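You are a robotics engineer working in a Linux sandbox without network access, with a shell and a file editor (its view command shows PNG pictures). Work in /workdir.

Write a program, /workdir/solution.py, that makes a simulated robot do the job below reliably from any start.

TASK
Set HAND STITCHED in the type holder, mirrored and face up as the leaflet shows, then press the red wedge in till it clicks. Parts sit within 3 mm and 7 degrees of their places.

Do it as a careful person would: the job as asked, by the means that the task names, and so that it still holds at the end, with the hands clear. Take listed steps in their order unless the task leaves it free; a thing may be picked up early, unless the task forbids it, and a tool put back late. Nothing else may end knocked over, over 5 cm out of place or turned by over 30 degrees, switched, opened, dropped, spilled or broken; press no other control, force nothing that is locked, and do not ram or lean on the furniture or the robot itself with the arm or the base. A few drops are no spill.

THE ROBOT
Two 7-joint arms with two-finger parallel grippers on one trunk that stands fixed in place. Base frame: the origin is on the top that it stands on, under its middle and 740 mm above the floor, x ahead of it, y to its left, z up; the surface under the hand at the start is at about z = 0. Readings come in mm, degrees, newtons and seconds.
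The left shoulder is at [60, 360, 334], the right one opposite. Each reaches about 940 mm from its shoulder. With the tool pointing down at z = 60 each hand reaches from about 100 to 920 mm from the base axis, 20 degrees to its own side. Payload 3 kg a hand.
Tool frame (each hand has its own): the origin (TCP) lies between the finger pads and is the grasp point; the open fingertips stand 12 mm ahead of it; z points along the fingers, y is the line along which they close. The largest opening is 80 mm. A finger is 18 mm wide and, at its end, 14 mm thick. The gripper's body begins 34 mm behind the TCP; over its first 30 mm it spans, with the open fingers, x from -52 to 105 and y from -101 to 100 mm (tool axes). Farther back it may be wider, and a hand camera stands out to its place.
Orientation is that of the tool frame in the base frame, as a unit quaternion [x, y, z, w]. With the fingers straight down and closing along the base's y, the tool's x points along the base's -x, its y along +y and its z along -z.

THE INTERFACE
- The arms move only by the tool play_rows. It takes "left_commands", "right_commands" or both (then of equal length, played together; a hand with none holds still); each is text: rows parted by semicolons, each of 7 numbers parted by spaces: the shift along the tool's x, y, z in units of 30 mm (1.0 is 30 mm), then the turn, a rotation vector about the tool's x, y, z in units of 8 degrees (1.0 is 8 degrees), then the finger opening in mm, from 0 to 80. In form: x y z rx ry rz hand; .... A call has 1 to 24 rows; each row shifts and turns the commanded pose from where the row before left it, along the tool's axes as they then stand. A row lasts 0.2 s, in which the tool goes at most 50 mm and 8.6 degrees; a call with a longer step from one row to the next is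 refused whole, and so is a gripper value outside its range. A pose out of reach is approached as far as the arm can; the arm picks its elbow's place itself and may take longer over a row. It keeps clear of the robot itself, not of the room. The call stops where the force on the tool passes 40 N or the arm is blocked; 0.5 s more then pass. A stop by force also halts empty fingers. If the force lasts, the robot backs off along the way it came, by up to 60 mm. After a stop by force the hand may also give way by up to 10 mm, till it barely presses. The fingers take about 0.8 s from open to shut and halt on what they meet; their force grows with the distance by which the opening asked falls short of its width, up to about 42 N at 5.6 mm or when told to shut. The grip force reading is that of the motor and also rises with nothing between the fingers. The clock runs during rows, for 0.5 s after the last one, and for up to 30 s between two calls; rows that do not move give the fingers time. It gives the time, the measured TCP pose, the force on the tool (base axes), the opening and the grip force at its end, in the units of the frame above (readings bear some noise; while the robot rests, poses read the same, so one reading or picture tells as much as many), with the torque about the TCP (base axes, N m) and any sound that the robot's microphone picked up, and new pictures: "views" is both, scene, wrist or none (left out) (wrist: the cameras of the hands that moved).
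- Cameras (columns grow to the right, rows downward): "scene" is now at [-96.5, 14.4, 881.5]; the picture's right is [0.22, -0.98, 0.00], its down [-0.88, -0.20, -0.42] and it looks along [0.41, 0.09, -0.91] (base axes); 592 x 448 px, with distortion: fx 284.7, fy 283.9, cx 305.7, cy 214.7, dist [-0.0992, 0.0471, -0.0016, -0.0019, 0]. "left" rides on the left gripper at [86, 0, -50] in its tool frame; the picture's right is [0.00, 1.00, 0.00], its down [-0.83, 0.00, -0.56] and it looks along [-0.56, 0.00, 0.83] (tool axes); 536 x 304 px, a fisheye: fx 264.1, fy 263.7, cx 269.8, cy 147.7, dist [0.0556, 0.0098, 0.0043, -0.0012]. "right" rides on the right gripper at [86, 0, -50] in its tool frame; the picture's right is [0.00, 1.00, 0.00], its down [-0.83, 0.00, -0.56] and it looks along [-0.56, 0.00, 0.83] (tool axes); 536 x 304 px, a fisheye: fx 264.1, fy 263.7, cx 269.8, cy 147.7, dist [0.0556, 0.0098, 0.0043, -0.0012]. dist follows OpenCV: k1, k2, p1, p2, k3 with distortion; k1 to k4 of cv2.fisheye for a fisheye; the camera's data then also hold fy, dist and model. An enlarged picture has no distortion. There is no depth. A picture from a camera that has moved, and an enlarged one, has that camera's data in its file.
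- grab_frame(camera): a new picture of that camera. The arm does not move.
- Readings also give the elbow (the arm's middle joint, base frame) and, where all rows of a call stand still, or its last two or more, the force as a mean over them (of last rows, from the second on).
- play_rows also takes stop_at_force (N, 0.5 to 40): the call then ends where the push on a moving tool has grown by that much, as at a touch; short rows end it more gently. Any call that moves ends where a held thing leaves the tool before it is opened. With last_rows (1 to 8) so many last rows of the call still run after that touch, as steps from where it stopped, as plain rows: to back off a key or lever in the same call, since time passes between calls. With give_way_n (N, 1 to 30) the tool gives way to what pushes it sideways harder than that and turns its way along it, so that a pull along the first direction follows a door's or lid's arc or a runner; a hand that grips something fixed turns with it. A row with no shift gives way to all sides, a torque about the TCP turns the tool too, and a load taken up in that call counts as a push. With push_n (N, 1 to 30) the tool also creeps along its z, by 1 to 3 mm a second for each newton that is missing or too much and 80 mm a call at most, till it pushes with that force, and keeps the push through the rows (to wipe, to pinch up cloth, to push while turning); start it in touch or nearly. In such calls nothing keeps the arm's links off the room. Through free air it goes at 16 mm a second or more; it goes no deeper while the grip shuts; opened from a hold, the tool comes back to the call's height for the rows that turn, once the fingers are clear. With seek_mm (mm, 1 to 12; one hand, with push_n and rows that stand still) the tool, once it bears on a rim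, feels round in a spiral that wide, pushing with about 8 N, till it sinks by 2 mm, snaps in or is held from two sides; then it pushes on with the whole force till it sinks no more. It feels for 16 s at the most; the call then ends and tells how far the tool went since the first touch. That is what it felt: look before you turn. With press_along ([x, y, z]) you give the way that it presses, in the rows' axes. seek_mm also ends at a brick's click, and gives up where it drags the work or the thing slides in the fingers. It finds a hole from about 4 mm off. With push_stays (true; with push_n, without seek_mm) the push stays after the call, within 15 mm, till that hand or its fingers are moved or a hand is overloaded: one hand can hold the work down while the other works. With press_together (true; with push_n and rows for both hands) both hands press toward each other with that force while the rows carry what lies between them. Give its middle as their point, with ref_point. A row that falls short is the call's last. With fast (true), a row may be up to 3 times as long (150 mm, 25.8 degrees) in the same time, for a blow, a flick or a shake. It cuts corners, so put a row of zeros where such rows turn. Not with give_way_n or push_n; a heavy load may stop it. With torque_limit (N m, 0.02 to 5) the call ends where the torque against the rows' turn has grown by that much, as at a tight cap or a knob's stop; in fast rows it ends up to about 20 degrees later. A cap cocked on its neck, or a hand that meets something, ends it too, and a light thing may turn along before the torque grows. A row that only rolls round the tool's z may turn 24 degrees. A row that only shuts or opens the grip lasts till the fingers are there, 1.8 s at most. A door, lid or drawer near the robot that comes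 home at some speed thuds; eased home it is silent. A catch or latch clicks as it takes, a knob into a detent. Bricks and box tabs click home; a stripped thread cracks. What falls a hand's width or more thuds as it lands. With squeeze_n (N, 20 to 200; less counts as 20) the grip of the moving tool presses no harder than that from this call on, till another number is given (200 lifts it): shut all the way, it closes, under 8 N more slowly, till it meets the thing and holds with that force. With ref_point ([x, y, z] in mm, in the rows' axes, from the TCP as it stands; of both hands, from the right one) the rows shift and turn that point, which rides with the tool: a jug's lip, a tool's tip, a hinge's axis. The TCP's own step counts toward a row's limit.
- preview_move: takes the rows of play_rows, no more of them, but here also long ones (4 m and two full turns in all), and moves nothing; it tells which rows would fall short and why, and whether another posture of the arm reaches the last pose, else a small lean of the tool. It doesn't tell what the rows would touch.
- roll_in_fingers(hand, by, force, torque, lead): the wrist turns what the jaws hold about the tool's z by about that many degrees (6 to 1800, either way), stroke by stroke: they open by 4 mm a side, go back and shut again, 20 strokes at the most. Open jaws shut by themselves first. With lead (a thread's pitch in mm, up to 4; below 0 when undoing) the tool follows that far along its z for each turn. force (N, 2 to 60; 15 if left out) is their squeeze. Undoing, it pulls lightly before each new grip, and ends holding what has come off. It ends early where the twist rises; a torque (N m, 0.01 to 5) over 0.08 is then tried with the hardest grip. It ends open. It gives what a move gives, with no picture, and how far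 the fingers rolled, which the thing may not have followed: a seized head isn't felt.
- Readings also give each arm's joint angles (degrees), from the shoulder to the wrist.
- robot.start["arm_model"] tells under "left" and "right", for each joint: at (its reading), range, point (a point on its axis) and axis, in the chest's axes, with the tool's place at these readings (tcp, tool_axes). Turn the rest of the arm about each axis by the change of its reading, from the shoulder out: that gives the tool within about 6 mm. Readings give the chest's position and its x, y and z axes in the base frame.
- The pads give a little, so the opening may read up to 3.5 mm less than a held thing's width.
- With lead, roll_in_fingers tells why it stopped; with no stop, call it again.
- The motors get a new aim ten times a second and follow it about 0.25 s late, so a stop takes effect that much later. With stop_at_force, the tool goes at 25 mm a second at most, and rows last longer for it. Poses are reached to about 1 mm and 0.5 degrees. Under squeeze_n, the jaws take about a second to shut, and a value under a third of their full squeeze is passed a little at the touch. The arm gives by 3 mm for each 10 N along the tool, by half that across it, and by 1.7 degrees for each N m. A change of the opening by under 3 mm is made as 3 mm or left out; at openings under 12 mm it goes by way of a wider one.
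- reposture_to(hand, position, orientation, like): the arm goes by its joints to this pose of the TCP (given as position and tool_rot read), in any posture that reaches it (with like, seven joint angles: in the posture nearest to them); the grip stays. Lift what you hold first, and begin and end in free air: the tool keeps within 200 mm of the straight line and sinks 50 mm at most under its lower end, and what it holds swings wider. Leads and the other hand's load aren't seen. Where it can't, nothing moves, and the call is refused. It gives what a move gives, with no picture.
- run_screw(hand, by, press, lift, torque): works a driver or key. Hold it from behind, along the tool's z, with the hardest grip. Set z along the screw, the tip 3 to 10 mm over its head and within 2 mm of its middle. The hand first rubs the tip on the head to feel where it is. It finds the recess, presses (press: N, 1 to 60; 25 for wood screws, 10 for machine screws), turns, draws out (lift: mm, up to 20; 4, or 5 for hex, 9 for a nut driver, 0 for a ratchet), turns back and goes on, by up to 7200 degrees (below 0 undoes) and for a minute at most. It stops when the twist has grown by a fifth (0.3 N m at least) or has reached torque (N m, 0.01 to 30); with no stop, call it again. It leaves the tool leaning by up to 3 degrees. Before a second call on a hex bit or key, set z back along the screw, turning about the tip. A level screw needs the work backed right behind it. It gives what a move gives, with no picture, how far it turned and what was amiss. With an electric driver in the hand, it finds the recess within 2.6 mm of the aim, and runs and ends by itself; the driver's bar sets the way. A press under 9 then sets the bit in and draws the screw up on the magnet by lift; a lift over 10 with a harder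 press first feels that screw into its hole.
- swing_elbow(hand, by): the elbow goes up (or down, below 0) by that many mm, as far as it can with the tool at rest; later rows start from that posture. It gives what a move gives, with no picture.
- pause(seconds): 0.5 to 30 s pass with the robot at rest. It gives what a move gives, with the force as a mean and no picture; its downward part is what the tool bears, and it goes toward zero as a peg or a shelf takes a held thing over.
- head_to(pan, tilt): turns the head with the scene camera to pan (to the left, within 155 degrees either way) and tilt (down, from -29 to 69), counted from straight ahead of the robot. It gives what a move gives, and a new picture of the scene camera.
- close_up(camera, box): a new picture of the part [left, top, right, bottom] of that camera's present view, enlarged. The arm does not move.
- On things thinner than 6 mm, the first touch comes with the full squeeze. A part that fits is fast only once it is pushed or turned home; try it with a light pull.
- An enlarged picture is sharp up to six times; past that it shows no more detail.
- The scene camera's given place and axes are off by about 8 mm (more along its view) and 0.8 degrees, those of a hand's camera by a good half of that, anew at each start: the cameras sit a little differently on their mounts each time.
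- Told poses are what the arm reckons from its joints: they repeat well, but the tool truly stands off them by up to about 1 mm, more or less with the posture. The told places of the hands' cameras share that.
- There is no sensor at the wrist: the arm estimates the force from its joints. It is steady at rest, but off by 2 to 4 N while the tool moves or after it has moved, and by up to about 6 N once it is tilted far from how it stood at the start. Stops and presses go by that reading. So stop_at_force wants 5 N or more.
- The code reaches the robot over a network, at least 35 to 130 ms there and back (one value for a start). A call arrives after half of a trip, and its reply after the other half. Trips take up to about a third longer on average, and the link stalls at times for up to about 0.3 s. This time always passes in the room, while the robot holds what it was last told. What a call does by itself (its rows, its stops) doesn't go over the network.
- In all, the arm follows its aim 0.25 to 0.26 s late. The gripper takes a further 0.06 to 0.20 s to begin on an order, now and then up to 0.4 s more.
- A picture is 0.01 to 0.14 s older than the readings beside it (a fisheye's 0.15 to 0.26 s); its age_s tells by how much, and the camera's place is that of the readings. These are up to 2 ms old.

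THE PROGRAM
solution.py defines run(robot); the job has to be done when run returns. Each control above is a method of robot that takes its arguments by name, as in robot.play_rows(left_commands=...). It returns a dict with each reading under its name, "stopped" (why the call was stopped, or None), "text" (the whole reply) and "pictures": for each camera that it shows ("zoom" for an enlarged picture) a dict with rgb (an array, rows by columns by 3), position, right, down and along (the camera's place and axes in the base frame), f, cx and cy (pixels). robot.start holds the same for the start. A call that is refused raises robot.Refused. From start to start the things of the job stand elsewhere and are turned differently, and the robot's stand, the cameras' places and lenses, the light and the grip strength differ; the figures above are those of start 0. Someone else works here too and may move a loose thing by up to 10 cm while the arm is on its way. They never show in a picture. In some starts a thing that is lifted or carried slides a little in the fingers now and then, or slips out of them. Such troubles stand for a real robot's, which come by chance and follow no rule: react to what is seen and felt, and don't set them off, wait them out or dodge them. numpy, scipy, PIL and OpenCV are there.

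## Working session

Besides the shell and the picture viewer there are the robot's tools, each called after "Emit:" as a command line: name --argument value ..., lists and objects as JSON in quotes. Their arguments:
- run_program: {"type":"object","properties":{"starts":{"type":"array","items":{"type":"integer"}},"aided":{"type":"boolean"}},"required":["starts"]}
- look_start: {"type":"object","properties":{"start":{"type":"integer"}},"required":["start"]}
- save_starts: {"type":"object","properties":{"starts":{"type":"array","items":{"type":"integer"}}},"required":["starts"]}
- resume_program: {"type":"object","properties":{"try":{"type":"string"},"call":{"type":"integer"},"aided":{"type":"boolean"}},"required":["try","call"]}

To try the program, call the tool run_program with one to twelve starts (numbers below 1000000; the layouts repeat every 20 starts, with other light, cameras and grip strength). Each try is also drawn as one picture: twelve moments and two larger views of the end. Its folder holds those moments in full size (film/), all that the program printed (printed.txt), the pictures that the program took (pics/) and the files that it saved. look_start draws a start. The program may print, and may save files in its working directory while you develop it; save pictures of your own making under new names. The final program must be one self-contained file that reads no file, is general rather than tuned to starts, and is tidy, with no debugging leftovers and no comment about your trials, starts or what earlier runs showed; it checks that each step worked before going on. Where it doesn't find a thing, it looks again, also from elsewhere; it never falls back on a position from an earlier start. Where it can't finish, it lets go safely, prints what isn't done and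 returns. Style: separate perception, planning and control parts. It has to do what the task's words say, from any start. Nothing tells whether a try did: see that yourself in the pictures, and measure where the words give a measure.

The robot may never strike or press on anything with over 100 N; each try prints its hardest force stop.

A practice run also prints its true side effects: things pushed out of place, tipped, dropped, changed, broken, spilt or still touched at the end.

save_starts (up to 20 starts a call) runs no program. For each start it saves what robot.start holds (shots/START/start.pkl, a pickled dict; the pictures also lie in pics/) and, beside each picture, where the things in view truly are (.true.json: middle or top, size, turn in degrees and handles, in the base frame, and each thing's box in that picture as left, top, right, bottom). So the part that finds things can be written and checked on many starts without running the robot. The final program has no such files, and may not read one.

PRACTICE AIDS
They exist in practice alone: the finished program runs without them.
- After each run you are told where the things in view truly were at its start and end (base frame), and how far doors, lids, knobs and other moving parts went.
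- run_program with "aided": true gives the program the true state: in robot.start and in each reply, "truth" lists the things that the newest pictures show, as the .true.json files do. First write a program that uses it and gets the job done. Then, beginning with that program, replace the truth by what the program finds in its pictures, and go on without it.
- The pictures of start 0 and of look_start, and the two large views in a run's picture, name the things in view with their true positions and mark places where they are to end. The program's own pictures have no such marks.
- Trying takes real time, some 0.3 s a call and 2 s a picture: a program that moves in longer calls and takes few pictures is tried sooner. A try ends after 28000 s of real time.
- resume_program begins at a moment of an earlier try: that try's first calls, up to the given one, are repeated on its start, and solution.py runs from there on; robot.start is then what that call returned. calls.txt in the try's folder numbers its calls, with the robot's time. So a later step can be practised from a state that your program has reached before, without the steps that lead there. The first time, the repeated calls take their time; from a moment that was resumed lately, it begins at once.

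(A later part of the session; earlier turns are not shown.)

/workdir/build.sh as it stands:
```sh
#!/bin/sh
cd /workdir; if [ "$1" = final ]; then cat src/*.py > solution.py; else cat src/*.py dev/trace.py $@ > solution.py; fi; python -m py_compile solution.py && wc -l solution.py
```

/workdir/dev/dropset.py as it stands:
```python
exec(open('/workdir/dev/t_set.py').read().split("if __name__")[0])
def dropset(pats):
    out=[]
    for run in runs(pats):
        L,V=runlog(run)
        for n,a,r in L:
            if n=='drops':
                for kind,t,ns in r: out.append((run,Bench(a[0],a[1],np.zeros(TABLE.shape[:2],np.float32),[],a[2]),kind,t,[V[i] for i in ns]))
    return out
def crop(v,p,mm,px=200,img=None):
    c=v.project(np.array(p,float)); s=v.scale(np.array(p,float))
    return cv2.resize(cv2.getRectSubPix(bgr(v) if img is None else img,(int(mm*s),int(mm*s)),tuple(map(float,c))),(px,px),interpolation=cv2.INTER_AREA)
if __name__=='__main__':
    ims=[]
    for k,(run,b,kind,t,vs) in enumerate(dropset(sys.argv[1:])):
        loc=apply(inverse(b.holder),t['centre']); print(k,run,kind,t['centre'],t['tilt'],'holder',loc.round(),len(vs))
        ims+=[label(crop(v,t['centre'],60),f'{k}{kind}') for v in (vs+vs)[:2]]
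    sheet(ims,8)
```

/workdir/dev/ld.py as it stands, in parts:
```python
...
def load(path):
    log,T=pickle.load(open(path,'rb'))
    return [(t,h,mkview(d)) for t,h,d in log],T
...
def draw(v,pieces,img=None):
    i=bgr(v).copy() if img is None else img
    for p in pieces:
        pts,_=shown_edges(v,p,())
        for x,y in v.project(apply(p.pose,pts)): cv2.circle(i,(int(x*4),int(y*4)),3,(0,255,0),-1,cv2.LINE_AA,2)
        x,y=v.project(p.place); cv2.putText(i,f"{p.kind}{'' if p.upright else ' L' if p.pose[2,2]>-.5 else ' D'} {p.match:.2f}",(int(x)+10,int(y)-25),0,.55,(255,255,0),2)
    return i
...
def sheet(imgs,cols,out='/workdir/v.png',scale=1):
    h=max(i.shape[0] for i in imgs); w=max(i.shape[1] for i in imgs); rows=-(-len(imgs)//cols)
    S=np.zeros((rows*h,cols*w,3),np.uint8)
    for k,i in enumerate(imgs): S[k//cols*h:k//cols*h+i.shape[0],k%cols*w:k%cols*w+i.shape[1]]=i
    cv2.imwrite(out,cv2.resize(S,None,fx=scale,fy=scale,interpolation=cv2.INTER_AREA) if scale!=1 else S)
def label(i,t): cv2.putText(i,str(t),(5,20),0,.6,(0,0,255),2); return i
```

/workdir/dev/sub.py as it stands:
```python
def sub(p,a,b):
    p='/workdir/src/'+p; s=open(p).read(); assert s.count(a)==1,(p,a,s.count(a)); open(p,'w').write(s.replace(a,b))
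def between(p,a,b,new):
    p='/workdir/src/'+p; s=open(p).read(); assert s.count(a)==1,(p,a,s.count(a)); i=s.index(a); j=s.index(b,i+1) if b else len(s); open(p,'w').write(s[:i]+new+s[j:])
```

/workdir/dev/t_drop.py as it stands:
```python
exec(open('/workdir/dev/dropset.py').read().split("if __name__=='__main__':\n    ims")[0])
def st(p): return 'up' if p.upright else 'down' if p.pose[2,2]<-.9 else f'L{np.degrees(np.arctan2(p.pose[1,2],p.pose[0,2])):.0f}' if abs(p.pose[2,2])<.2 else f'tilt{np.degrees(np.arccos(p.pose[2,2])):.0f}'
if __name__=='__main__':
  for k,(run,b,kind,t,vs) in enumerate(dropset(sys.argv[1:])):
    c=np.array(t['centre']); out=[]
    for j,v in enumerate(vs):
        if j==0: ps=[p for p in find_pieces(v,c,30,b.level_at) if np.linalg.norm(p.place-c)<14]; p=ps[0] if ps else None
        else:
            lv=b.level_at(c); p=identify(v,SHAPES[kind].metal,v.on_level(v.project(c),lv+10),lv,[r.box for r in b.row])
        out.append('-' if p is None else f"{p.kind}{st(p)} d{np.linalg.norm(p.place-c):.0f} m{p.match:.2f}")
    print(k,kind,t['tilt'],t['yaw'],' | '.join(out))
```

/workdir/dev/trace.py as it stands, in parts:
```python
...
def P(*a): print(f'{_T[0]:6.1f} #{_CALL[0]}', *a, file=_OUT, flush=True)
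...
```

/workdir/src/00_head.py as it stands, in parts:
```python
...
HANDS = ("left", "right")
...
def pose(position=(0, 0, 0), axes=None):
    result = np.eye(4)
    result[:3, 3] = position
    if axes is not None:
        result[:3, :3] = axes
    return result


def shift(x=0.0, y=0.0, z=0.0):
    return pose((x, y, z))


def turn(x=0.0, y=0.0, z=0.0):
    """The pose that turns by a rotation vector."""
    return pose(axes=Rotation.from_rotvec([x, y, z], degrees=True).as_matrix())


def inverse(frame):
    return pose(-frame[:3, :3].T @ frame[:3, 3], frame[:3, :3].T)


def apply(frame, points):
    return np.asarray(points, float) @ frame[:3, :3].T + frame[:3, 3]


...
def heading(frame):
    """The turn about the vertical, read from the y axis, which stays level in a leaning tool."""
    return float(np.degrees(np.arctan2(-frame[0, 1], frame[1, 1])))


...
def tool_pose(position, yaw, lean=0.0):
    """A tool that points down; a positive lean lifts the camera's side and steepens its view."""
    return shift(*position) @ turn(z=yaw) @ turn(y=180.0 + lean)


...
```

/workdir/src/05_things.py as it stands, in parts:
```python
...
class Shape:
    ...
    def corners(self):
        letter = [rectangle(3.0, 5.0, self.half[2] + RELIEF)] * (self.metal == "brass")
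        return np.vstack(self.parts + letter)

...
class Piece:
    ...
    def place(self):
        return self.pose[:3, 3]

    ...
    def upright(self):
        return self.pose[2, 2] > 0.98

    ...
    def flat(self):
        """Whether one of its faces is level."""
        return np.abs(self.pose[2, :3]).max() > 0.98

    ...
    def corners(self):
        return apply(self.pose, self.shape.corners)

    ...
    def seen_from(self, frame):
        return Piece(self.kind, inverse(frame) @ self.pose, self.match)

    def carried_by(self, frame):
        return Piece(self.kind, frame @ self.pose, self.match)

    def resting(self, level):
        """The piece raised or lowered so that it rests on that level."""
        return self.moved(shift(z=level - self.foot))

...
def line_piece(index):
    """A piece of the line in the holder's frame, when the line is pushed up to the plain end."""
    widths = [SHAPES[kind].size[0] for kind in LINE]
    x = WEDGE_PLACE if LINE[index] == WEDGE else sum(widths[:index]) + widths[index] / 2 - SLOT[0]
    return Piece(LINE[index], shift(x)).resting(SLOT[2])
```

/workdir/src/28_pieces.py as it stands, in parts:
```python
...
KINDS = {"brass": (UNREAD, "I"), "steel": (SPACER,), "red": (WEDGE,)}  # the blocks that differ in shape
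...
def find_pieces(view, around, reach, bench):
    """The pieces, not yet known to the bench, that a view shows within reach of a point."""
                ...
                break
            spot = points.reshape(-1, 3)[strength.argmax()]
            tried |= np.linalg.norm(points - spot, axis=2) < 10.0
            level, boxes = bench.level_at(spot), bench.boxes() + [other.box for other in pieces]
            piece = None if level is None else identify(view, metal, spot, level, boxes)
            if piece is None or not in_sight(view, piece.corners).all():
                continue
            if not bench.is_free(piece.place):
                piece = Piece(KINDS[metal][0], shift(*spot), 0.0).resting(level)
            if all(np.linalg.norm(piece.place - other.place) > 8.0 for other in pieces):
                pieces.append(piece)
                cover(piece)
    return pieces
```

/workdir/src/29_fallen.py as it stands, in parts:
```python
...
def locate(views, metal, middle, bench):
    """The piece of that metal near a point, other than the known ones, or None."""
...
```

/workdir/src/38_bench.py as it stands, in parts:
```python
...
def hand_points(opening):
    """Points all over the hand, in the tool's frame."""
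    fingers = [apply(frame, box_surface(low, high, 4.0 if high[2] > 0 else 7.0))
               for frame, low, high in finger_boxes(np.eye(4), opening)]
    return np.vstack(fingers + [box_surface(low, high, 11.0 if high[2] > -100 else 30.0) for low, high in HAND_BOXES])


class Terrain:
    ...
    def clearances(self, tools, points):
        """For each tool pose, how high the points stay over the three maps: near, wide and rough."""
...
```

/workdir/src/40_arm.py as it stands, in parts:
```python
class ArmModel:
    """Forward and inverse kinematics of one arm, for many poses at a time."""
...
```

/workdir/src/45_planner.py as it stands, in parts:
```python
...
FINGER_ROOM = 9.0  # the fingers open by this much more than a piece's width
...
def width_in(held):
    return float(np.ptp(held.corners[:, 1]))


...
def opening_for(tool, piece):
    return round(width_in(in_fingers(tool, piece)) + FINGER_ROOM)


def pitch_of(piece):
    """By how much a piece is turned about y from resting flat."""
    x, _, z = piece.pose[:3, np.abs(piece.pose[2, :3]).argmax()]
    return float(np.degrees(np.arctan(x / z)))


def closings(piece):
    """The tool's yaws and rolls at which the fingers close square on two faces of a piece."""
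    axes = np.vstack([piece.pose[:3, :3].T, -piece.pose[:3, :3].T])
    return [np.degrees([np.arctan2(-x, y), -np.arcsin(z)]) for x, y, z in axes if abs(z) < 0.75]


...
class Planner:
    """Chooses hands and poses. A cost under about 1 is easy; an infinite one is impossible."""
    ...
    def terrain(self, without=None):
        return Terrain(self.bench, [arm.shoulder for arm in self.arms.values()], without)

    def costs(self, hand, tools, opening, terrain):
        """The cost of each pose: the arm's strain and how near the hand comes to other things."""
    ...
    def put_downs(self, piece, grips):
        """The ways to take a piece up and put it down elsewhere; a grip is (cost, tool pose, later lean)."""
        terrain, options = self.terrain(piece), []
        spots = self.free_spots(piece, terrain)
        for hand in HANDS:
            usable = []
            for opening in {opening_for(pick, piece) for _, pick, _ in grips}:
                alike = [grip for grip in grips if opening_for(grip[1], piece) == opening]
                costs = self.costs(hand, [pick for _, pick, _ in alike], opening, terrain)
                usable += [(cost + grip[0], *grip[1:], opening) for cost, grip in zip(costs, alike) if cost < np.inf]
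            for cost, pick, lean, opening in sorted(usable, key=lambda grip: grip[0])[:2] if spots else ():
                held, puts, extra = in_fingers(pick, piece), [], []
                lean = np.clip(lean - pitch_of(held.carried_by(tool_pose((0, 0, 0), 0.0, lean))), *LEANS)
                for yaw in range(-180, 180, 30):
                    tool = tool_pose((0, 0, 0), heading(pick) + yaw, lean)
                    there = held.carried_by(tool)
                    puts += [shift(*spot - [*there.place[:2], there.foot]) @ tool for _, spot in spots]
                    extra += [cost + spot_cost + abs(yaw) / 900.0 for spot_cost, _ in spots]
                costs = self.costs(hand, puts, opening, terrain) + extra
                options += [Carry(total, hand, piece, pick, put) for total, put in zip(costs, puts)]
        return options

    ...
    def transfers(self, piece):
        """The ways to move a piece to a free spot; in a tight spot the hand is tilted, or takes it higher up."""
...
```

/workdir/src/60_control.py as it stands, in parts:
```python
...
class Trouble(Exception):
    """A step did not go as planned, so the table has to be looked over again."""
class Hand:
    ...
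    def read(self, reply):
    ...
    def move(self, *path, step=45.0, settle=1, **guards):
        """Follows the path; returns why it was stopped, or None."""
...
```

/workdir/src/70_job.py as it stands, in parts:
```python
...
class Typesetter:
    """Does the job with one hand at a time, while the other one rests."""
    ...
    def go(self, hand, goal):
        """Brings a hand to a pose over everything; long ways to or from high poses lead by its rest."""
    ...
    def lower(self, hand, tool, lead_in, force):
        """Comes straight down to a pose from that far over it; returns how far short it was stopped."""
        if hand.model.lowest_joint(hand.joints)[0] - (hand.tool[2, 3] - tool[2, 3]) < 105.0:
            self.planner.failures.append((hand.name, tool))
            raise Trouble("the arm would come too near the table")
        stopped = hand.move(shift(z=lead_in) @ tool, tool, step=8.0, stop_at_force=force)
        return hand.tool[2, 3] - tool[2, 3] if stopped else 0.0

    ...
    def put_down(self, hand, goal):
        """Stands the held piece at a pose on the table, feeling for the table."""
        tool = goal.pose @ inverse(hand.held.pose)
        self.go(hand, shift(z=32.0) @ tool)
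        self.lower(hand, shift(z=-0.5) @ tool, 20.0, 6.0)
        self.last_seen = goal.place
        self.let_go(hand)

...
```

```bash
cd /workdir && python - <<'E'
exec(open('dev/sub.py').read())
sub('05_things.py','return self.pose[2, 2] > 0.98','return bool(self.pose[2, 2] > 0.98)')
sub('05_things.py','return np.abs(self.pose[2, :3]).max() > 0.98','return bool(np.abs(self.pose[2, :3]).max() > 0.98)')
E
nproc; time python dev/t_loc.py 020
```

```text
2
0 _ 90 _L129 d1 m0.57 plain=False -> _L129 d1 m0.89 again 0.89 0.89 0.89 plan 4.1 right z14.4 L9 ['#0.36', '_0.00'] 3s
1 C 90 ?L67 d1 m0.70 plain=False -> ?L-115 d0 m0.89 again 0.82 0.94 0.88 plan 2.6 right z14.2 L-115 ['?0.43', '?0.69'] 6s
2 S 90 ?L76 d1 m0.97 plain=False -> ?L-104 d1 m0.93 again 0.95 0.98 0.87 plan 0.7 left z22.4 up [] 4s
3 _ 90 _L100 d1 m0.65 plain=False -> _L-79 d0 m0.89 again 0.94 0.81 0.89 plan 0.6 left z17.8 up ['?0.35', '#0.26'] 2s
4 I 90 IL77 d1 m0.66 plain=False -> IL-102 d1 m0.93 again 0.92 0.94 0.95 plan 2.6 right z15.7 L-42 ['?0.89'] 6s
5 _ 180 _down d1 m0.66 plain=False -> _down d1 m0.93 again 0.94 0.93 0.92 plan 2.7 left z19.8 down ['_0.48'] 5s
6 H 54 Lup d4 m0.56 plain=False -> ?tilt125 d1 m0.79 again 0.74 0.83 0.82 NO PLAN ['L0.93', '_0.00', '_0.00', '_0.00'] 6s
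7 C 90 ?L-1 d1 m0.87 plain=False -> ?L179 d0 m0.90 again 0.95 0.86 0.92 plan 4.6 right z15.8 L179 ['L0.84', '_0.00', '_0.00'] 6s
8 T 90 ?L15 d0 m0.93 plain=False _up d13 m0.00 plain=False -> ?L15 d0 m0.89 again 0.91 0.96 0.83 plan 6.7 left z23.9 L15 ['_0.00', '_0.00', '_0.00'] 8s
9 A 90 IL39 d7 m0.38 plain=False -> ?L-135 d1 m0.89 again 0.86 0.91 0.90 plan 5.0 right z43.2 L-135 ['_0.00', '_0.00', '_0.00', '_0.00'] 6s
10 _ 0 _up d5 m0.97 plain=False -> _up d0 m0.91 again 0.86 0.94 0.93 plan 0.7 left z32.8 set [] 3s
11 _ 90 _L119 d1 m0.83 plain=False -> _L119 d0 m0.91 again 0.95 0.91 0.87 plan 4.4 right z15.0 L59 [] 3s
12 I 90 IL88 d1 m0.73 plain=False -> IL-91 d1 m0.96 again 0.94 0.97 0.97 plan 2.0 right z16.6 L-1 ['?0.90'] 6s
13 N 0 Nup d1 m0.90 plain=True -> Nup d1 m0.96 again 0.89 0.82 0.86 plan 0.4 right z23.1 set ['?0.91', '#0.93'] 4s
14 T 90 ?L133 d0 m0.81 plain=False -> ?L-45 d1 m0.96 again 0.93 0.97 0.98 plan 2.8 right z16.2 L-15 [] 7s
15 _ 90 _L78 d1 m0.75 plain=False -> _L-103 d1 m0.91 again 0.87 0.92 0.91 plan 0.6 left z22.5 up ['#0.82'] 3s
17 C 0 Cup d10 m0.68 plain=False -> Cup d2 m0.91 again 0.89 0.87 0.82 plan 0.5 right z46.4 up ['L0.92'] 5s
18 A 90 ?L53 d11 m0.64 plain=False ?L54 d1 m0.95 plain=False -> ?L54 d1 m0.88 again 0.88 0.94 0.86 plan 3.2 right z38.1 L54 [] 4s
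19 N 90 ?L81 d2 m0.92 plain=False -> ?L-99 d1 m0.87 again 0.84 0.96 0.82 plan 3.7 right z14.7 L-69 ['L0.93'] 6s
20 H 90 ?L59 d1 m0.84 plain=False -> ?L-121 d0 m0.87 again 0.75 0.88 0.94 plan 3.5 right z14.3 L-91 [] 6s
21 T 0 Tup d1 m0.87 plain=True -> Tup d2 m0.96 again 0.91 0.77 0.91 plan 4.8 right z27.7 up [] 6s
real	1m45.279s
user	2m8.273s
sys	0m8.587s
```

```bash
cd /workdir && cat dev/t_drop.py | head -20; cat > dev/t_x.py <<'E'
exec(open('/workdir/dev/t_drop.py').read().split("if __name__=='__main__':\n  for k")[0])
ims=[]
for k,(run,b,kind,t,vs) in enumerate(dropset(['020'])):
    if k not in (1,6,9,13,15,8): continue
    c=np.array(t['centre'])
    ps=find_pieces(vs[0],c,75,b)
    ims.append(label(draw(vs[0],ps),k))
    print(k,[ (x['name'],np.round(x['centre'])) for x in vs[0].truth][:30])
sheet(ims,3,scale=0.8)
E
python dev/t_x.py | cut -c1-600
```

```text
exec(open('/workdir/dev/dropset.py').read().split("if __name__=='__main__':\n    ims")[0])
def st(p): return 'up' if p.upright else 'down' if p.pose[2,2]<-.9 else f'L{np.degrees(np.arctan2(p.pose[1,2],p.pose[0,2])):.0f}' if abs(p.pose[2,2])<.2 else f'tilt{np.degrees(np.arccos(p.pose[2,2])):.0f}'
if __name__=='__main__':
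  for k,(run,b,kind,t,vs) in enumerate(dropset(sys.argv[1:])):
    c=np.array(t['centre']); out=[]
    for j,v in enumerate(vs):
        if j==0: ps=[p for p in find_pieces(v,c,30,b.level_at) if np.linalg.norm(p.place-c)<14]; p=ps[0] if ps else None
        else:
            lv=b.level_at(c); p=identify(v,SHAPES[kind].metal,v.on_level(v.project(c),lv+10),lv,[r.box for r in b.row])
        out.append('-' if p is None else f"{p.kind}{st(p)} d{np.linalg.norm(p.place-c):.0f} m{p.match:.2f}")
    print(k,kind,t['tilt'],t['yaw'],' | '.join(out))
1 [('type holder', array([278.,  81.,  13.])), ('spacer block', array([312.,  39.,   6.])), ('letter d type', array([243., 345.,  17.])), ('letter e type', array([353.,  89.,  28.])), ('letter h type', array([ 245., -269.,   17.])), ('letter c type', array([379., 159.,   7.])), ('letter t type', array([ 292., -168.,   17.])), ('letter i type', array([282., 156.,   8.])), ('letter t type', array([235., 296.,  17.])), ('letter s type', array([ 258., -159.,   12.])), ('spacer block', array([118.,  64.,   6.])), ('letter d type', array([367.,  91.,  28.])), ('letter n type', array([228., 246.,  17
6 [('type holder', array([255.,  30.,  13.])), ('spacer block', array([247., -95.,  10.])), ('letter d type', array([241., 362.,  17.])), ('letter e type', array([307.,  84.,  28.])), ('letter h type', array([298.,  74.,  28.])), ('letter c type', array([192.,  36.,   8.])), ('letter t type', array([228., -67.,   8.])), ('letter i type', array([ 357., -193.,   17.])), ('letter t type', array([246., 313.,  17.])), ('letter s type', array([ 245., -155.,   17.])), ('spacer block', array([326., 103.,  26.])), ('letter d type', array([317.,  94.,  28.])), ('letter n type', array([251., 263.,  17.])
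8 [('type holder', array([255.,  30.,  13.])), ('spacer block', array([247., -95.,  10.])), ('letter d type', array([241., 362.,  17.])), ('letter e type', array([307.,  84.,  28.])), ('letter h type', array([298.,  74.,  28.])), ('letter c type', array([192.,  36.,   8.])), ('letter t type', array([228., -67.,   8.])), ('letter i type', array([ 357., -193.,   17.])), ('letter t type', array([246., 313.,  17.])), ('letter s type', array([ 245., -155.,   17.])), ('spacer block', array([326., 103.,  26.])), ('letter d type', array([317.,  94.,  28.])), ('letter n type', array([251., 263.,  17.])
9 [('type holder', array([255.,  30.,  13.])), ('spacer block', array([247., -95.,  10.])), ('letter d type', array([241., 362.,  17.])), ('letter e type', array([307.,  84.,  28.])), ('letter h type', array([298.,  74.,  28.])), ('letter c type', array([192.,  36.,   8.])), ('letter t type', array([228., -67.,   8.])), ('letter i type', array([ 357., -193.,   17.])), ('letter t type', array([246., 313.,  17.])), ('letter s type', array([ 245., -155.,   17.])), ('spacer block', array([326., 103.,  26.])), ('letter d type', array([317.,  94.,  28.])), ('letter n type', array([251., 263.,  17.])
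13 [('type holder', array([310.,  42.,  13.])), ('spacer block', array([ 318., -116.,   20.])), ('letter d type', array([244., 360.,  17.])), ('letter e type', array([385.,  46.,  28.])), ('letter h type', array([371.,  45.,  28.])), ('letter c type', array([ 331., -194.,   17.])), ('letter t type', array([207.,  89.,   8.])), ('letter i type', array([385., 120.,   8.])), ('letter t type', array([244., 310.,  17.])), ('letter s type', array([ 245., -154.,   17.])), ('spacer block', array([152.,  23.,   6.])), ('letter d type', array([399.,  47.,  28.])), ('letter n type', array([271., 122.,  1
15 [('type holder', array([312.,  76.,  13.])), ('spacer block', array([194.,  39.,   8.])), ('letter d type', array([238., 361.,  17.])), ('letter e type', array([267.,  16.,  28.])), ('letter h type', array([276.,  27.,  28.])), ('letter c type', array([368., 172.,  37.])), ('letter t type', array([281., 104.,  12.])), ('letter i type', array([ 345., -155.,   17.])), ('letter t type', array([239., 311.,  17.])), ('letter s type', array([ 253., -173.,   17.])), ('spacer block', array([ 261., -138.,   11.])), ('letter d type', array([259.,   4.,  28.])), ('letter n type', array([327., 181.,   
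```

View /workdir/v.png

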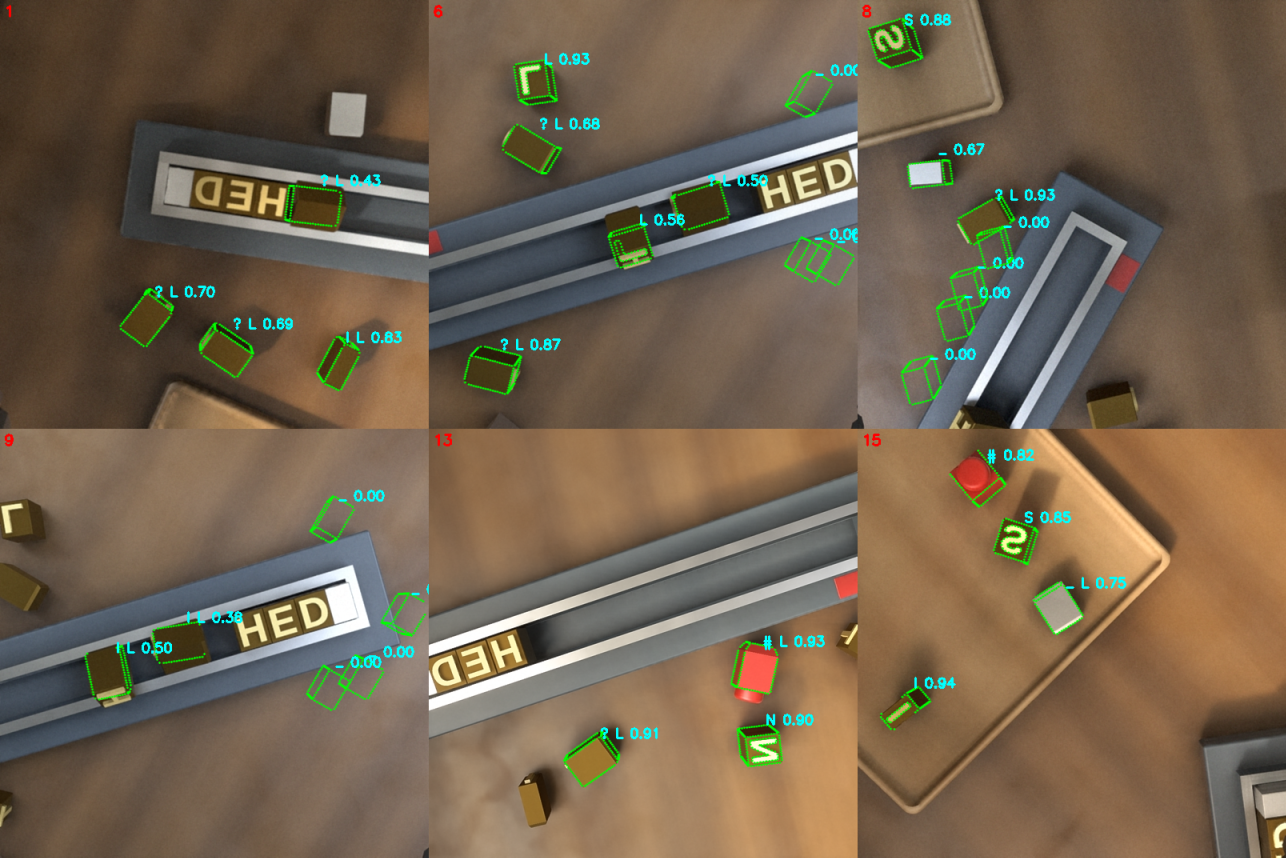

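```bash
cd /workdir && cat > dev/t_x.py <<'E'
exec(open('/workdir/dev/t_drop.py').read().split("if __name__=='__main__':\n  for k")[0])
start=pickle.load(open(glob.glob('/workdir/shots/*/start.pkl')[0],'rb'))
pl=Planner({h:ArmModel(start,h) for h in HANDS})
run,b,kind,t,vs=dropset(['020'])[6]
p=locate(vs[1:],'brass',np.array(t['centre']),b); print(p.seen_from(b.holder).pose, p.foot,p.corners[:,2].max(), closings(p), heading(b.holder))
b.loose=[p]; pl.bench=b
pd=pl.put_downs
def f(piece,grips):
    print(len(grips))
    for g in sorted(grips,key=lambda g:g[0])[:8]:
        print(g[0],g[1][:3,3],heading(g[1]),g[2],opening_for(g[1],piece),[pl.costs(h,[g[1]],opening_for(g[1],piece),pl.terrain(piece)) for h in HANDS], pl.terrain(piece).clearances([g[1]],hand_points(opening_for(g[1],piece))))
    return pd(piece,grips)
pl.put_downs=f
r=pl.transfers(p); print(len(r),min(map(cost_of,r),default=None))
sheet([draw(v,[p]) for v in vs[1:]],3,scale=.7)
E
python dev/t_x.py | cut -c1-600
```

```text
[[-0.    1.   -0.    5.36]
 [-0.59  0.    0.81  0.9 ]
 [ 0.81  0.    0.59 28.47]
 [ 0.    0.    0.    1.  ]] 17.09480392875996 40.48378183639845 [array([136.07,  -0.13]), array([-133.84,  -36.24]), array([-43.93,   0.13]), array([46.16, 36.24])] -133.98968652496217
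110
0.001371414363326166 [253.19  25.39  39.09] 136.0650153957238 0 25 [array([0.84]), array([0.37])] [array([2.09]), array([2.09]), array([127.09])]
0.001371414363326166 [253.19  25.39  39.09] -43.93498460427619 0 25 [array([0.79]), array([0.77])] [array([2.09]), array([2.09]), array([127.09])]
0.5013714143633261 [249.59  28.86  39.09] 136.0650153957238 0 25 [array([0.89]), array([0.36])] [array([2.09]), array([2.09]), array([127.09])]
0.5013714143633261 [256.79  21.92  39.09] 136.0650153957238 0 25 [array([0.79]), array([0.38])] [array([2.09]), array([2.09]), array([127.09])]
0.5013714143633261 [256.79  21.92  39.09] -43.93498460427619 0 25 [array([0.73]), array([0.76])] [array([2.09]), array([2.09]), array([127.09])]
0.5013714143633261 [249.59  28.86  39.09] -43.93498460427619 0 25 [array([0.86]), array([0.77])] [array([2.09]), array([2.09]), array([127.09])]
0.6507943344981906 [253.7   25.92  40.8 ] 136.0650153957238 0 25 [array([2.05]), array([1.26])] [array([1.1]), array([1.1]), array([126.1])]
0.6507943344981906 [253.7   25.92  40.8 ] -43.93498460427619 0 25 [array([1.81]), array([1.7])] [array([1.1]), array([1.1]), array([126.1])]
576 inf
```

View /workdir/v.png

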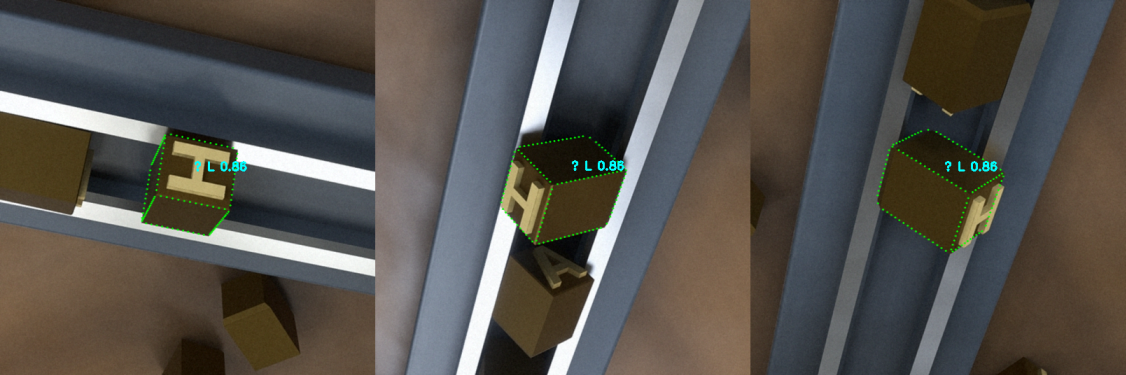

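```bash
cd /workdir && python - <<'E'
exec(open('dev/sub.py').read())
sub('45_planner.py','''def pitch_of(piece):''','''def release_pose(held, goal):
    """The tool pose that brings a held piece to its goal, or just over it if the fingers reach lower."""
    tool = goal.pose @ inverse(held.pose)
    fingers = apply(tool, hand_points(round(width_in(held) + FINGER_ROOM)))[:, 2].min()
    return shift(z=max(0.0, goal.foot + 1.6 - fingers)) @ tool


def pitch_of(piece):''')
sub('45_planner.py','''                    tool = tool_pose((0, 0, 0), heading(pick) + yaw, lean)
                    there = held.carried_by(tool)
                    puts += [shift(*spot - [*there.place[:2], there.foot]) @ tool for _, spot in spots]
                    extra += [cost + spot_cost + abs(yaw) / 900.0 for spot_cost, _ in spots]
''','''                    there = held.carried_by(tool_pose((0, 0, 0), heading(pick) + yaw, lean))
                    tool = release_pose(held, there)
                    puts += [shift(*spot - [*there.place[:2], there.foot]) @ tool for _, spot in spots]
                    extra += [cost + spot_cost + abs(yaw) / 900.0 + tool[2, 3] / 2 for spot_cost, _ in spots]
''')
sub('70_job.py','''        tool = goal.pose @ inverse(hand.held.pose)
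        self.go(hand, shift(z=32.0) @ tool)
''','''        tool = release_pose(hand.held, goal)
        self.go(hand, shift(z=32.0) @ tool)
''')
sub('28_pieces.py','''                piece = Piece(KINDS[metal][0], shift(*spot), 0.0).resting(level)
''','''                piece = Piece(KINDS[metal][0], shift(*spot), min(piece.match, 0.5)).resting(level)
''')
E
python dev/t_x.py | tail -1; grep -n "40\b.*N\|stopped\|passed" runs/019_start108/out.txt | head; cat runs/019_start108/printed.txt
```

```text
576 1.5762685322854457
28:  40.1 #34    find_pieces v11  => (<H [340.  347.4  15.8] h96.2 z[ 0.  0. 10.] m0.93>, <D [340.3 247.6  15.8] h-85.9 z[ 0.  0. 10.] m0.88>, <P [290.3 297.2  15.8] h-94.9 z[ 0.  0. 10.] m0.85>, <A [290.4 247.4  15.8] h-83.5 z[ 0.  0. 10.] m0.88>, <T [240.5 297.   15.8] h-89.8 z[ 0.  0. 10.] m0.91>, <N [240.7 247.2  15.8] h92.7 z[ 0.  0. 10.] m0.87>, <D [240.2 346.8  15.8] h-87.6 z[ 0.  0. 10.] m0.89>, <_ [339.9 297.4  15. ] h-1.0 z[ 0.  0. 10.] m0.87>, <_ [290. 347.  15.] h95.0 z[ 0.  0. 10.] m0.78>) (1.9s)
156: 230.4 #148     move right [[330.  140.   21.8] h150.2 l-0.0] 2 6.0 err [-1.  -0.5 -2.   0.2 -0.1  0. ] F [0.4 0.4 4.4] gap 12.8 q [ 42  37  18 120 -24  26 -72] stopped in row 6 (right hand): the force on the tool passed its limit at 40 N (the readings are from after the stop); the commanded pose is now the measured one 
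161: 240.5 #153     reposture_to None [ 69.  30.   1.  94. -18.  81. -29.]
253: 379.9 #236    find_again v61 <N [240.7 247.2  15.8] h92.7 z[ 0.  0. 10.] m0.87> => <N [240.1 247.4  15.8] h93.0 z[ 0.  0. 10.] m0.89> (0.0s)
308: 447.7 #282    find_again v72 <N [297.2 102.7  10.8] h40.9 z[ 0.  0. 10.] m0.92> => <N [298.3 103.2  10.8] h41.1 z[ 0.  0. 10.] m0.88> (0.0s)
401: 590.2 #365     move right [[393.6   0.4  57. ] h104.9 l-0.0] 2 6.0 err [ 0.1  0.1 -0.8  0.  -0.2  0.2] F [-0.1  1.9  2.8] gap 0.0 q [ 48  22  -1 138   1  20 -58] stopped in row 5 (right hand): the force on the tool changed by as much as was asked; the commanded pose now lies on the row's line, as far along as the tool got 
The line is set and the wedge has clicked in.
```

```bash
cd /workdir && python - <<'E'
exec(open('dev/sub.py').read())
sub('70_job.py','''        stopped = hand.move(shift(z=lead_in) @ tool, tool, step=8.0, stop_at_force=force)
''','''        path = [shift(z=height) @ tool for height in (lead_in, 6.0, 4.0, 2.5, 1.2, 0.0)]
        stopped = hand.move(*path, step=8.0, stop_at_force=force)
''')
E
cat > dev/chaos.py <<'E'

# ---- dev: drop held pieces now and then at awkward places, to exercise the recovery ----
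_rng = None; _left = [3]
_insert = Typesetter.insert
def _chaos_insert(self, hand, carry):
    global _rng
    b = self.bench
    if _rng is None: _rng = np.random.default_rng(int(abs(hand.tool[0, 3]) * 1000) % 9973)
    if _left[0] and b.count >= 3 and _rng.uniform() < 0.4:
        _left[0] -= 1
        x = line_piece(b.count).place[0] + _rng.uniform(-30, 15)
        spot = apply(b.holder, [x, _rng.uniform(-12, 12), 0])
        self.go(hand, shift(*(spot - carry.put[:3, 3])[:2], _rng.uniform(18, 30)) @ carry.put @ turn(z=_rng.uniform(-25, 25)))
        P('DROP', hand.held.kind, spot, x)
        hand.opening = 26
        hand.move(hand.aim, settle=4); hand.held = None
        raise Trouble('chaos')
    return _insert(self, hand, carry)
Typesetter.insert = _chaos_insert
E
./build.sh dev/chaos.py
```

```text
2081 solution.py
```

Emit:
run_program --starts '[101,103,104,107]' --aided true

```text
start 101: the program ran to its end; ended at 2464 s after 1355 calls; force stops 1, the hardest at 40 N; side effects: none; picture: runs/021_start101/film.png
truly, at the start (base frame, mm): type holder middle [309.0, 96.0, 13.0], turned 161.0 degrees; spacer block middle [294.0, -154.0, 15.0], turned -87.0 degrees; letter e type middle [344.0, -154.0, 17.0], turned -90.0 degrees; letter h type middle [244.0, -154.0, 17.0], turned 92.0 degrees; letter c type middle [334.0, -123.0, 17.0], turned 29.0 degrees; letter t type middle [294.0, -54.0, 17.0], turned -95.0 degrees; letter i type middle [333.0, -55.0, 17.0], turned 130.0 degrees; letter s type middle [244.0, -54.0, 17.0], turned -88.0 degrees; spacer block middle [283.0, 434.0, 15.0], turned -85.0 degrees; letter d type middle [333.0, 334.0, 17.0], turned -87.0 degrees; letter a type middle [283.0, 334.0, 17.0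], turned -85.0 degrees; letter h type middle [333.0, 434.0, 17.0], turned -85.0 degrees; spacer block middle [333.0, 384.0, 15.0], turned -2.0 degrees; locking wedge middle [254.0, -122.0, 13.0], turned -55.0 degrees; type leaflet middle [581.0, 247.0, 133.0], turned -91.0 degrees; letter l type middle [294.0, -104.0, 17.0], turned -86.0 degrees
truly, at the end (base frame, mm): type holder middle [309.0, 96.0, 13.0], turned 161.0 degrees; spacer block middle [405.0, 63.0, 26.0], turned -19.0 degrees; letter d type middle [393.0, 67.0, 28.0], turned 161.0 degrees; letter e type middle [380.0, 72.0, 28.0], turned 161.0 degrees; letter h type middle [367.0, 76.0, 28.0], turned -19.0 degrees; letter c type middle [354.0, 81.0, 28.0], turned 161.0 degrees; letter t type middle [340.0, 86.0, 28.0], turned 161.0 degrees; letter i type middle [330.0, 89.0, 28.0], turned 161.0 degrees; letter t type middle [319.0, 93.0, 28.0], turned 161.0 degrees; letter s type middle [305.0, 97.0, 28.0], turned 161.0 degrees; spacer block middle [230.0, 124.0, 26.0], turned -18.0 degrees; letter d type middle [282.0, 106.0, 28.0], turned 161.0 degrees; letter n type middle [269.0, 111.0, 28.0], turned 161.0 degrees; letter a type middle [255.0, 115.0, 28.0], turned 161.0 degrees; letter h type middle [242.0, 119.0, 28.0], turned 161.0 degrees; spacer block middle [294.0, 102.0, 26.0], turned -19.0 degrees
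The line is set and the wedge has clicked in.

start 103: the program ran to its end; ended at 2610 s after 1400 calls; force stops 1, the hardest at 40 N; side effects: none; picture: runs/021_start103/film.png
truly, at the start (base frame, mm): type holder middle [316.0, 93.0, 13.0], turned 6.0 degrees; spacer block middle [297.0, -269.0, 15.0], turned -80.0 degrees; letter d type middle [255.0, 378.0, 17.0], turned -88.0 degrees; letter e type middle [366.0, -273.0, 17.0], turned 168.0 degrees; letter h type middle [247.0, -276.0, 17.0], turned 100.0 degrees; letter c type middle [321.0, -219.0, 17.0], turned 163.0 degrees; letter t type middle [283.0, -170.0, 17.0], turned -87.0 degrees; letter i type middle [254.0, -194.0, 17.0], turned -6.0 degrees; letter t type middle [255.0, 328.0, 17.0], turned -90.0 degrees; letter s type middle [363.0, -240.0, 17.0], turned -23.0 degrees; spacer block middle [305.0, 377.0, 15.0], turned -84.0 degrees; letter d type middle [354.0, 277.0, 17.0], turned -86.0 degrees; letter n type middle [254.0, 278.0, 17.0], turned 93.0 degrees; letter a type middle [304.0, 277.0, 17.0], turned -84.0 degrees; letter h type middle [355.0, 377.0, 17.0], turned -84.0 degrees; spacer block middle [355.0, 327.0, 15.0], turned -1.0 degrees
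truly, at the end (base frame, mm): type holder middle [316.0, 93.0, 13.0], turned 6.0 degrees; spacer block middle [332.0, 94.0, 26.0], turned -174.0 degrees; letter d type middle [344.0, 95.0, 28.0], turned 6.0 degrees; letter e type middle [241.0, 85.0, 28.0], turned 6.0 degrees; letter h type middle [255.0, 86.0, 28.0], turned -174.0 degrees; letter c type middle [269.0, 88.0, 28.0], turned 6.0 degrees; letter t type middle [283.0, 89.0, 28.0], turned 6.0 degrees; letter i type middle [294.0, 91.0, 28.0], turned -174.0 degrees; letter t type middle [306.0, 92.0, 28.0], turned 6.0 degrees; letter s type middle [320.0, 93.0, 28.0], turned 6.0 degrees; spacer block middle [215.0, 83.0, 26.0], turned 6.0 degrees; letter d type middle [227.0, 84.0, 28.0], turned 6.0 degrees; letter n type middle [358.0, 96.0, 28.0], turned 6.0 degrees; letter a type middle [372.0, 98.0, 28.0], turned 6.0 degrees; letter h type middle [386.0, 99.0, 28.0], turned -174.0 degrees; spacer block middle [399.0, 101.0, 26.0], turned 5.0 degrees
The line is set and the wedge has clicked in.

start 104: the program ran to its end; ended at 1439 s after 807 calls; force stops 0; side effects: none; picture: runs/021_start104/film.png
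truly, at the start (base frame, mm): type holder middle [301.0, 115.0, 13.0], turned 147.0 degrees; spacer block middle [296.0, -226.0, 15.0], turned -63.0 degrees; letter d type middle [246.0, 403.0, 17.0], turned -85.0 degrees; letter e type middle [339.0, -212.0, 17.0], turned -93.0 degrees; letter h type middle [264.0, -198.0, 17.0], turned 79.0 degrees; letter c type middle [354.0, -176.0, 17.0], turned 173.0 degrees; letter t type middle [294.0, -110.0, 17.0], turned -98.0 degrees; letter i type middle [366.0, -135.0, 17.0], turned -108.0 degrees; letter t type middle [249.0, 353.0, 17.0], turned -87.0 degrees; letter s type middle [244.0, -108.0, 17.0], turned -91.0 degrees; spacer block middle [296.0, 406.0, 15.0], turned -81.0 degrees; letter d type middle [352.0, 309.0, 17.0], turned -83.0 degrees; letter n type middle [252.0, 303.0, 17.0], turned 96.0 degrees; letter a type middle [302.0, 306.0, 17.0], turned -81.0 degrees; letter h type middle [346.0, 409.0, 17.0], turned -81.0 degrees; spacer block middle [349.0, 359.0, 15.0], turned 2.0 degrees
truly, at the end (base frame, mm): type holder middle [301.0, 115.0, 13.0], turned 147.0 degrees; spacer block middle [288.0, 124.0, 26.0], turned 147.0 degrees; letter d type middle [277.0, 131.0, 28.0], turned 147.0 degrees; letter e type middle [364.0, 74.0, 28.0], turned 147.0 degrees; letter h type middle [352.0, 81.0, 28.0], turned 147.0 degrees; letter c type middle [341.0, 89.0, 28.0], turned 147.0 degrees; letter t type middle [310.0, 109.0, 28.0], turned 147.0 degrees; letter i type middle [319.0, 103.0, 28.0], turned -33.0 degrees; letter t type middle [329.0, 97.0, 28.0], turned 147.0 degrees; letter s type middle [298.0, 117.0, 28.0], turned 147.0 degrees; spacer block middle [232.0, 161.0, 26.0], turned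 146.0 degrees; letter d type middle [376.0, 66.0, 28.0], turned 147.0 degrees; letter n type middle [265.0, 138.0, 28.0], turned 147.0 degrees; letter a type middle [254.0, 146.0, 28.0], turned 147.0 degrees; letter h type middle [242.0, 154.0, 28.0], turned -33.0 degrees; spacer block middle [386.0, 59.0, 26.0], turned -33.0 degrees
The line is set and the wedge has clicked in.

start 107: the program ran to its end; ended at 3646 s after 1947 calls; force stops 0; side effects: none; picture: runs/021_start107/film.png
truly, at the start (base frame, mm): type holder middle [314.0, 131.0, 13.0], turned 166.0 degrees; spacer block middle [292.0, -256.0, 15.0], turned -94.0 degrees; letter d type middle [265.0, 368.0, 17.0], turned -93.0 degrees; letter e type middle [342.0, -262.0, 17.0], turned -97.0 degrees; letter h type middle [261.0, -232.0, 17.0], turned -23.0 degrees; letter c type middle [348.0, -212.0, 17.0], turned -92.0 degrees; letter t type middle [304.0, -157.0, 17.0], turned -102.0 degrees; letter i type middle [341.0, -173.0, 17.0], turned 53.0 degrees; letter t type middle [261.0, 318.0, 17.0], turned -95.0 degrees; letter s type middle [254.0, -151.0, 17.0], turned -94.0 degrees; spacer block middle [315.0, 364.0, 15.0], turned -89.0 degrees; letter d type middle [356.0, 260.0, 17.0], turned -91.0 degrees; letter n type middle [257.0, 268.0, 17.0], turned 88.0 degrees; letter a type middle [306.0, 264.0, 17.0], turned -89.0 degrees; letter h type middle [365.0, 360.0, 17.0], turned -89.0 degrees; spacer block middle [360.0, 310.0, 15.0], turned -6.0 degrees
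truly, at the end (base frame, mm): type holder middle [314.0, 131.0, 13.0], turned 166.0 degrees; spacer block middle [292.0, -256.0, 15.0], turned -94.0 degrees; letter d type middle [265.0, 368.0, 17.0], turned -93.0 degrees; letter e type middle [385.0, 113.0, 28.0], turned 166.0 degrees; letter h type middle [290.0, -3.0, 12.0], turned -164.0 degrees; letter c type middle [382.0, 117.0, 51.0], turned 153.0 degrees; letter t type middle [304.0, -157.0, 17.0], turned -102.0 degrees; letter i type middle [341.0, -173.0, 17.0], turned 53.0 degrees; letter t type middle [261.0, 318.0, 17.0], turned -95.0 degrees; letter s type middle [254.0, -151.0, 17.0], turned -94.0 degrees; spacer block middle [315.0, 364.0, 15.0], turned -89.0 degrees; letter d type middle [400.0, 110.0, 28.0], turned 166.0 degrees; letter n type middle [257.0, 268.0, 17.0], turned 88.0 degrees; letter a type middle [306.0, 264.0, 17.0], turned -89.0 degrees; letter h type middle [371.0, 117.0, 28.0], turned 166.0 degrees; spacer block middle [412.0, 107.0, 26.0], turned -14.0 degrees
Not done: chaos. 4 of 16 parts are set; the wedge is not locked.
```

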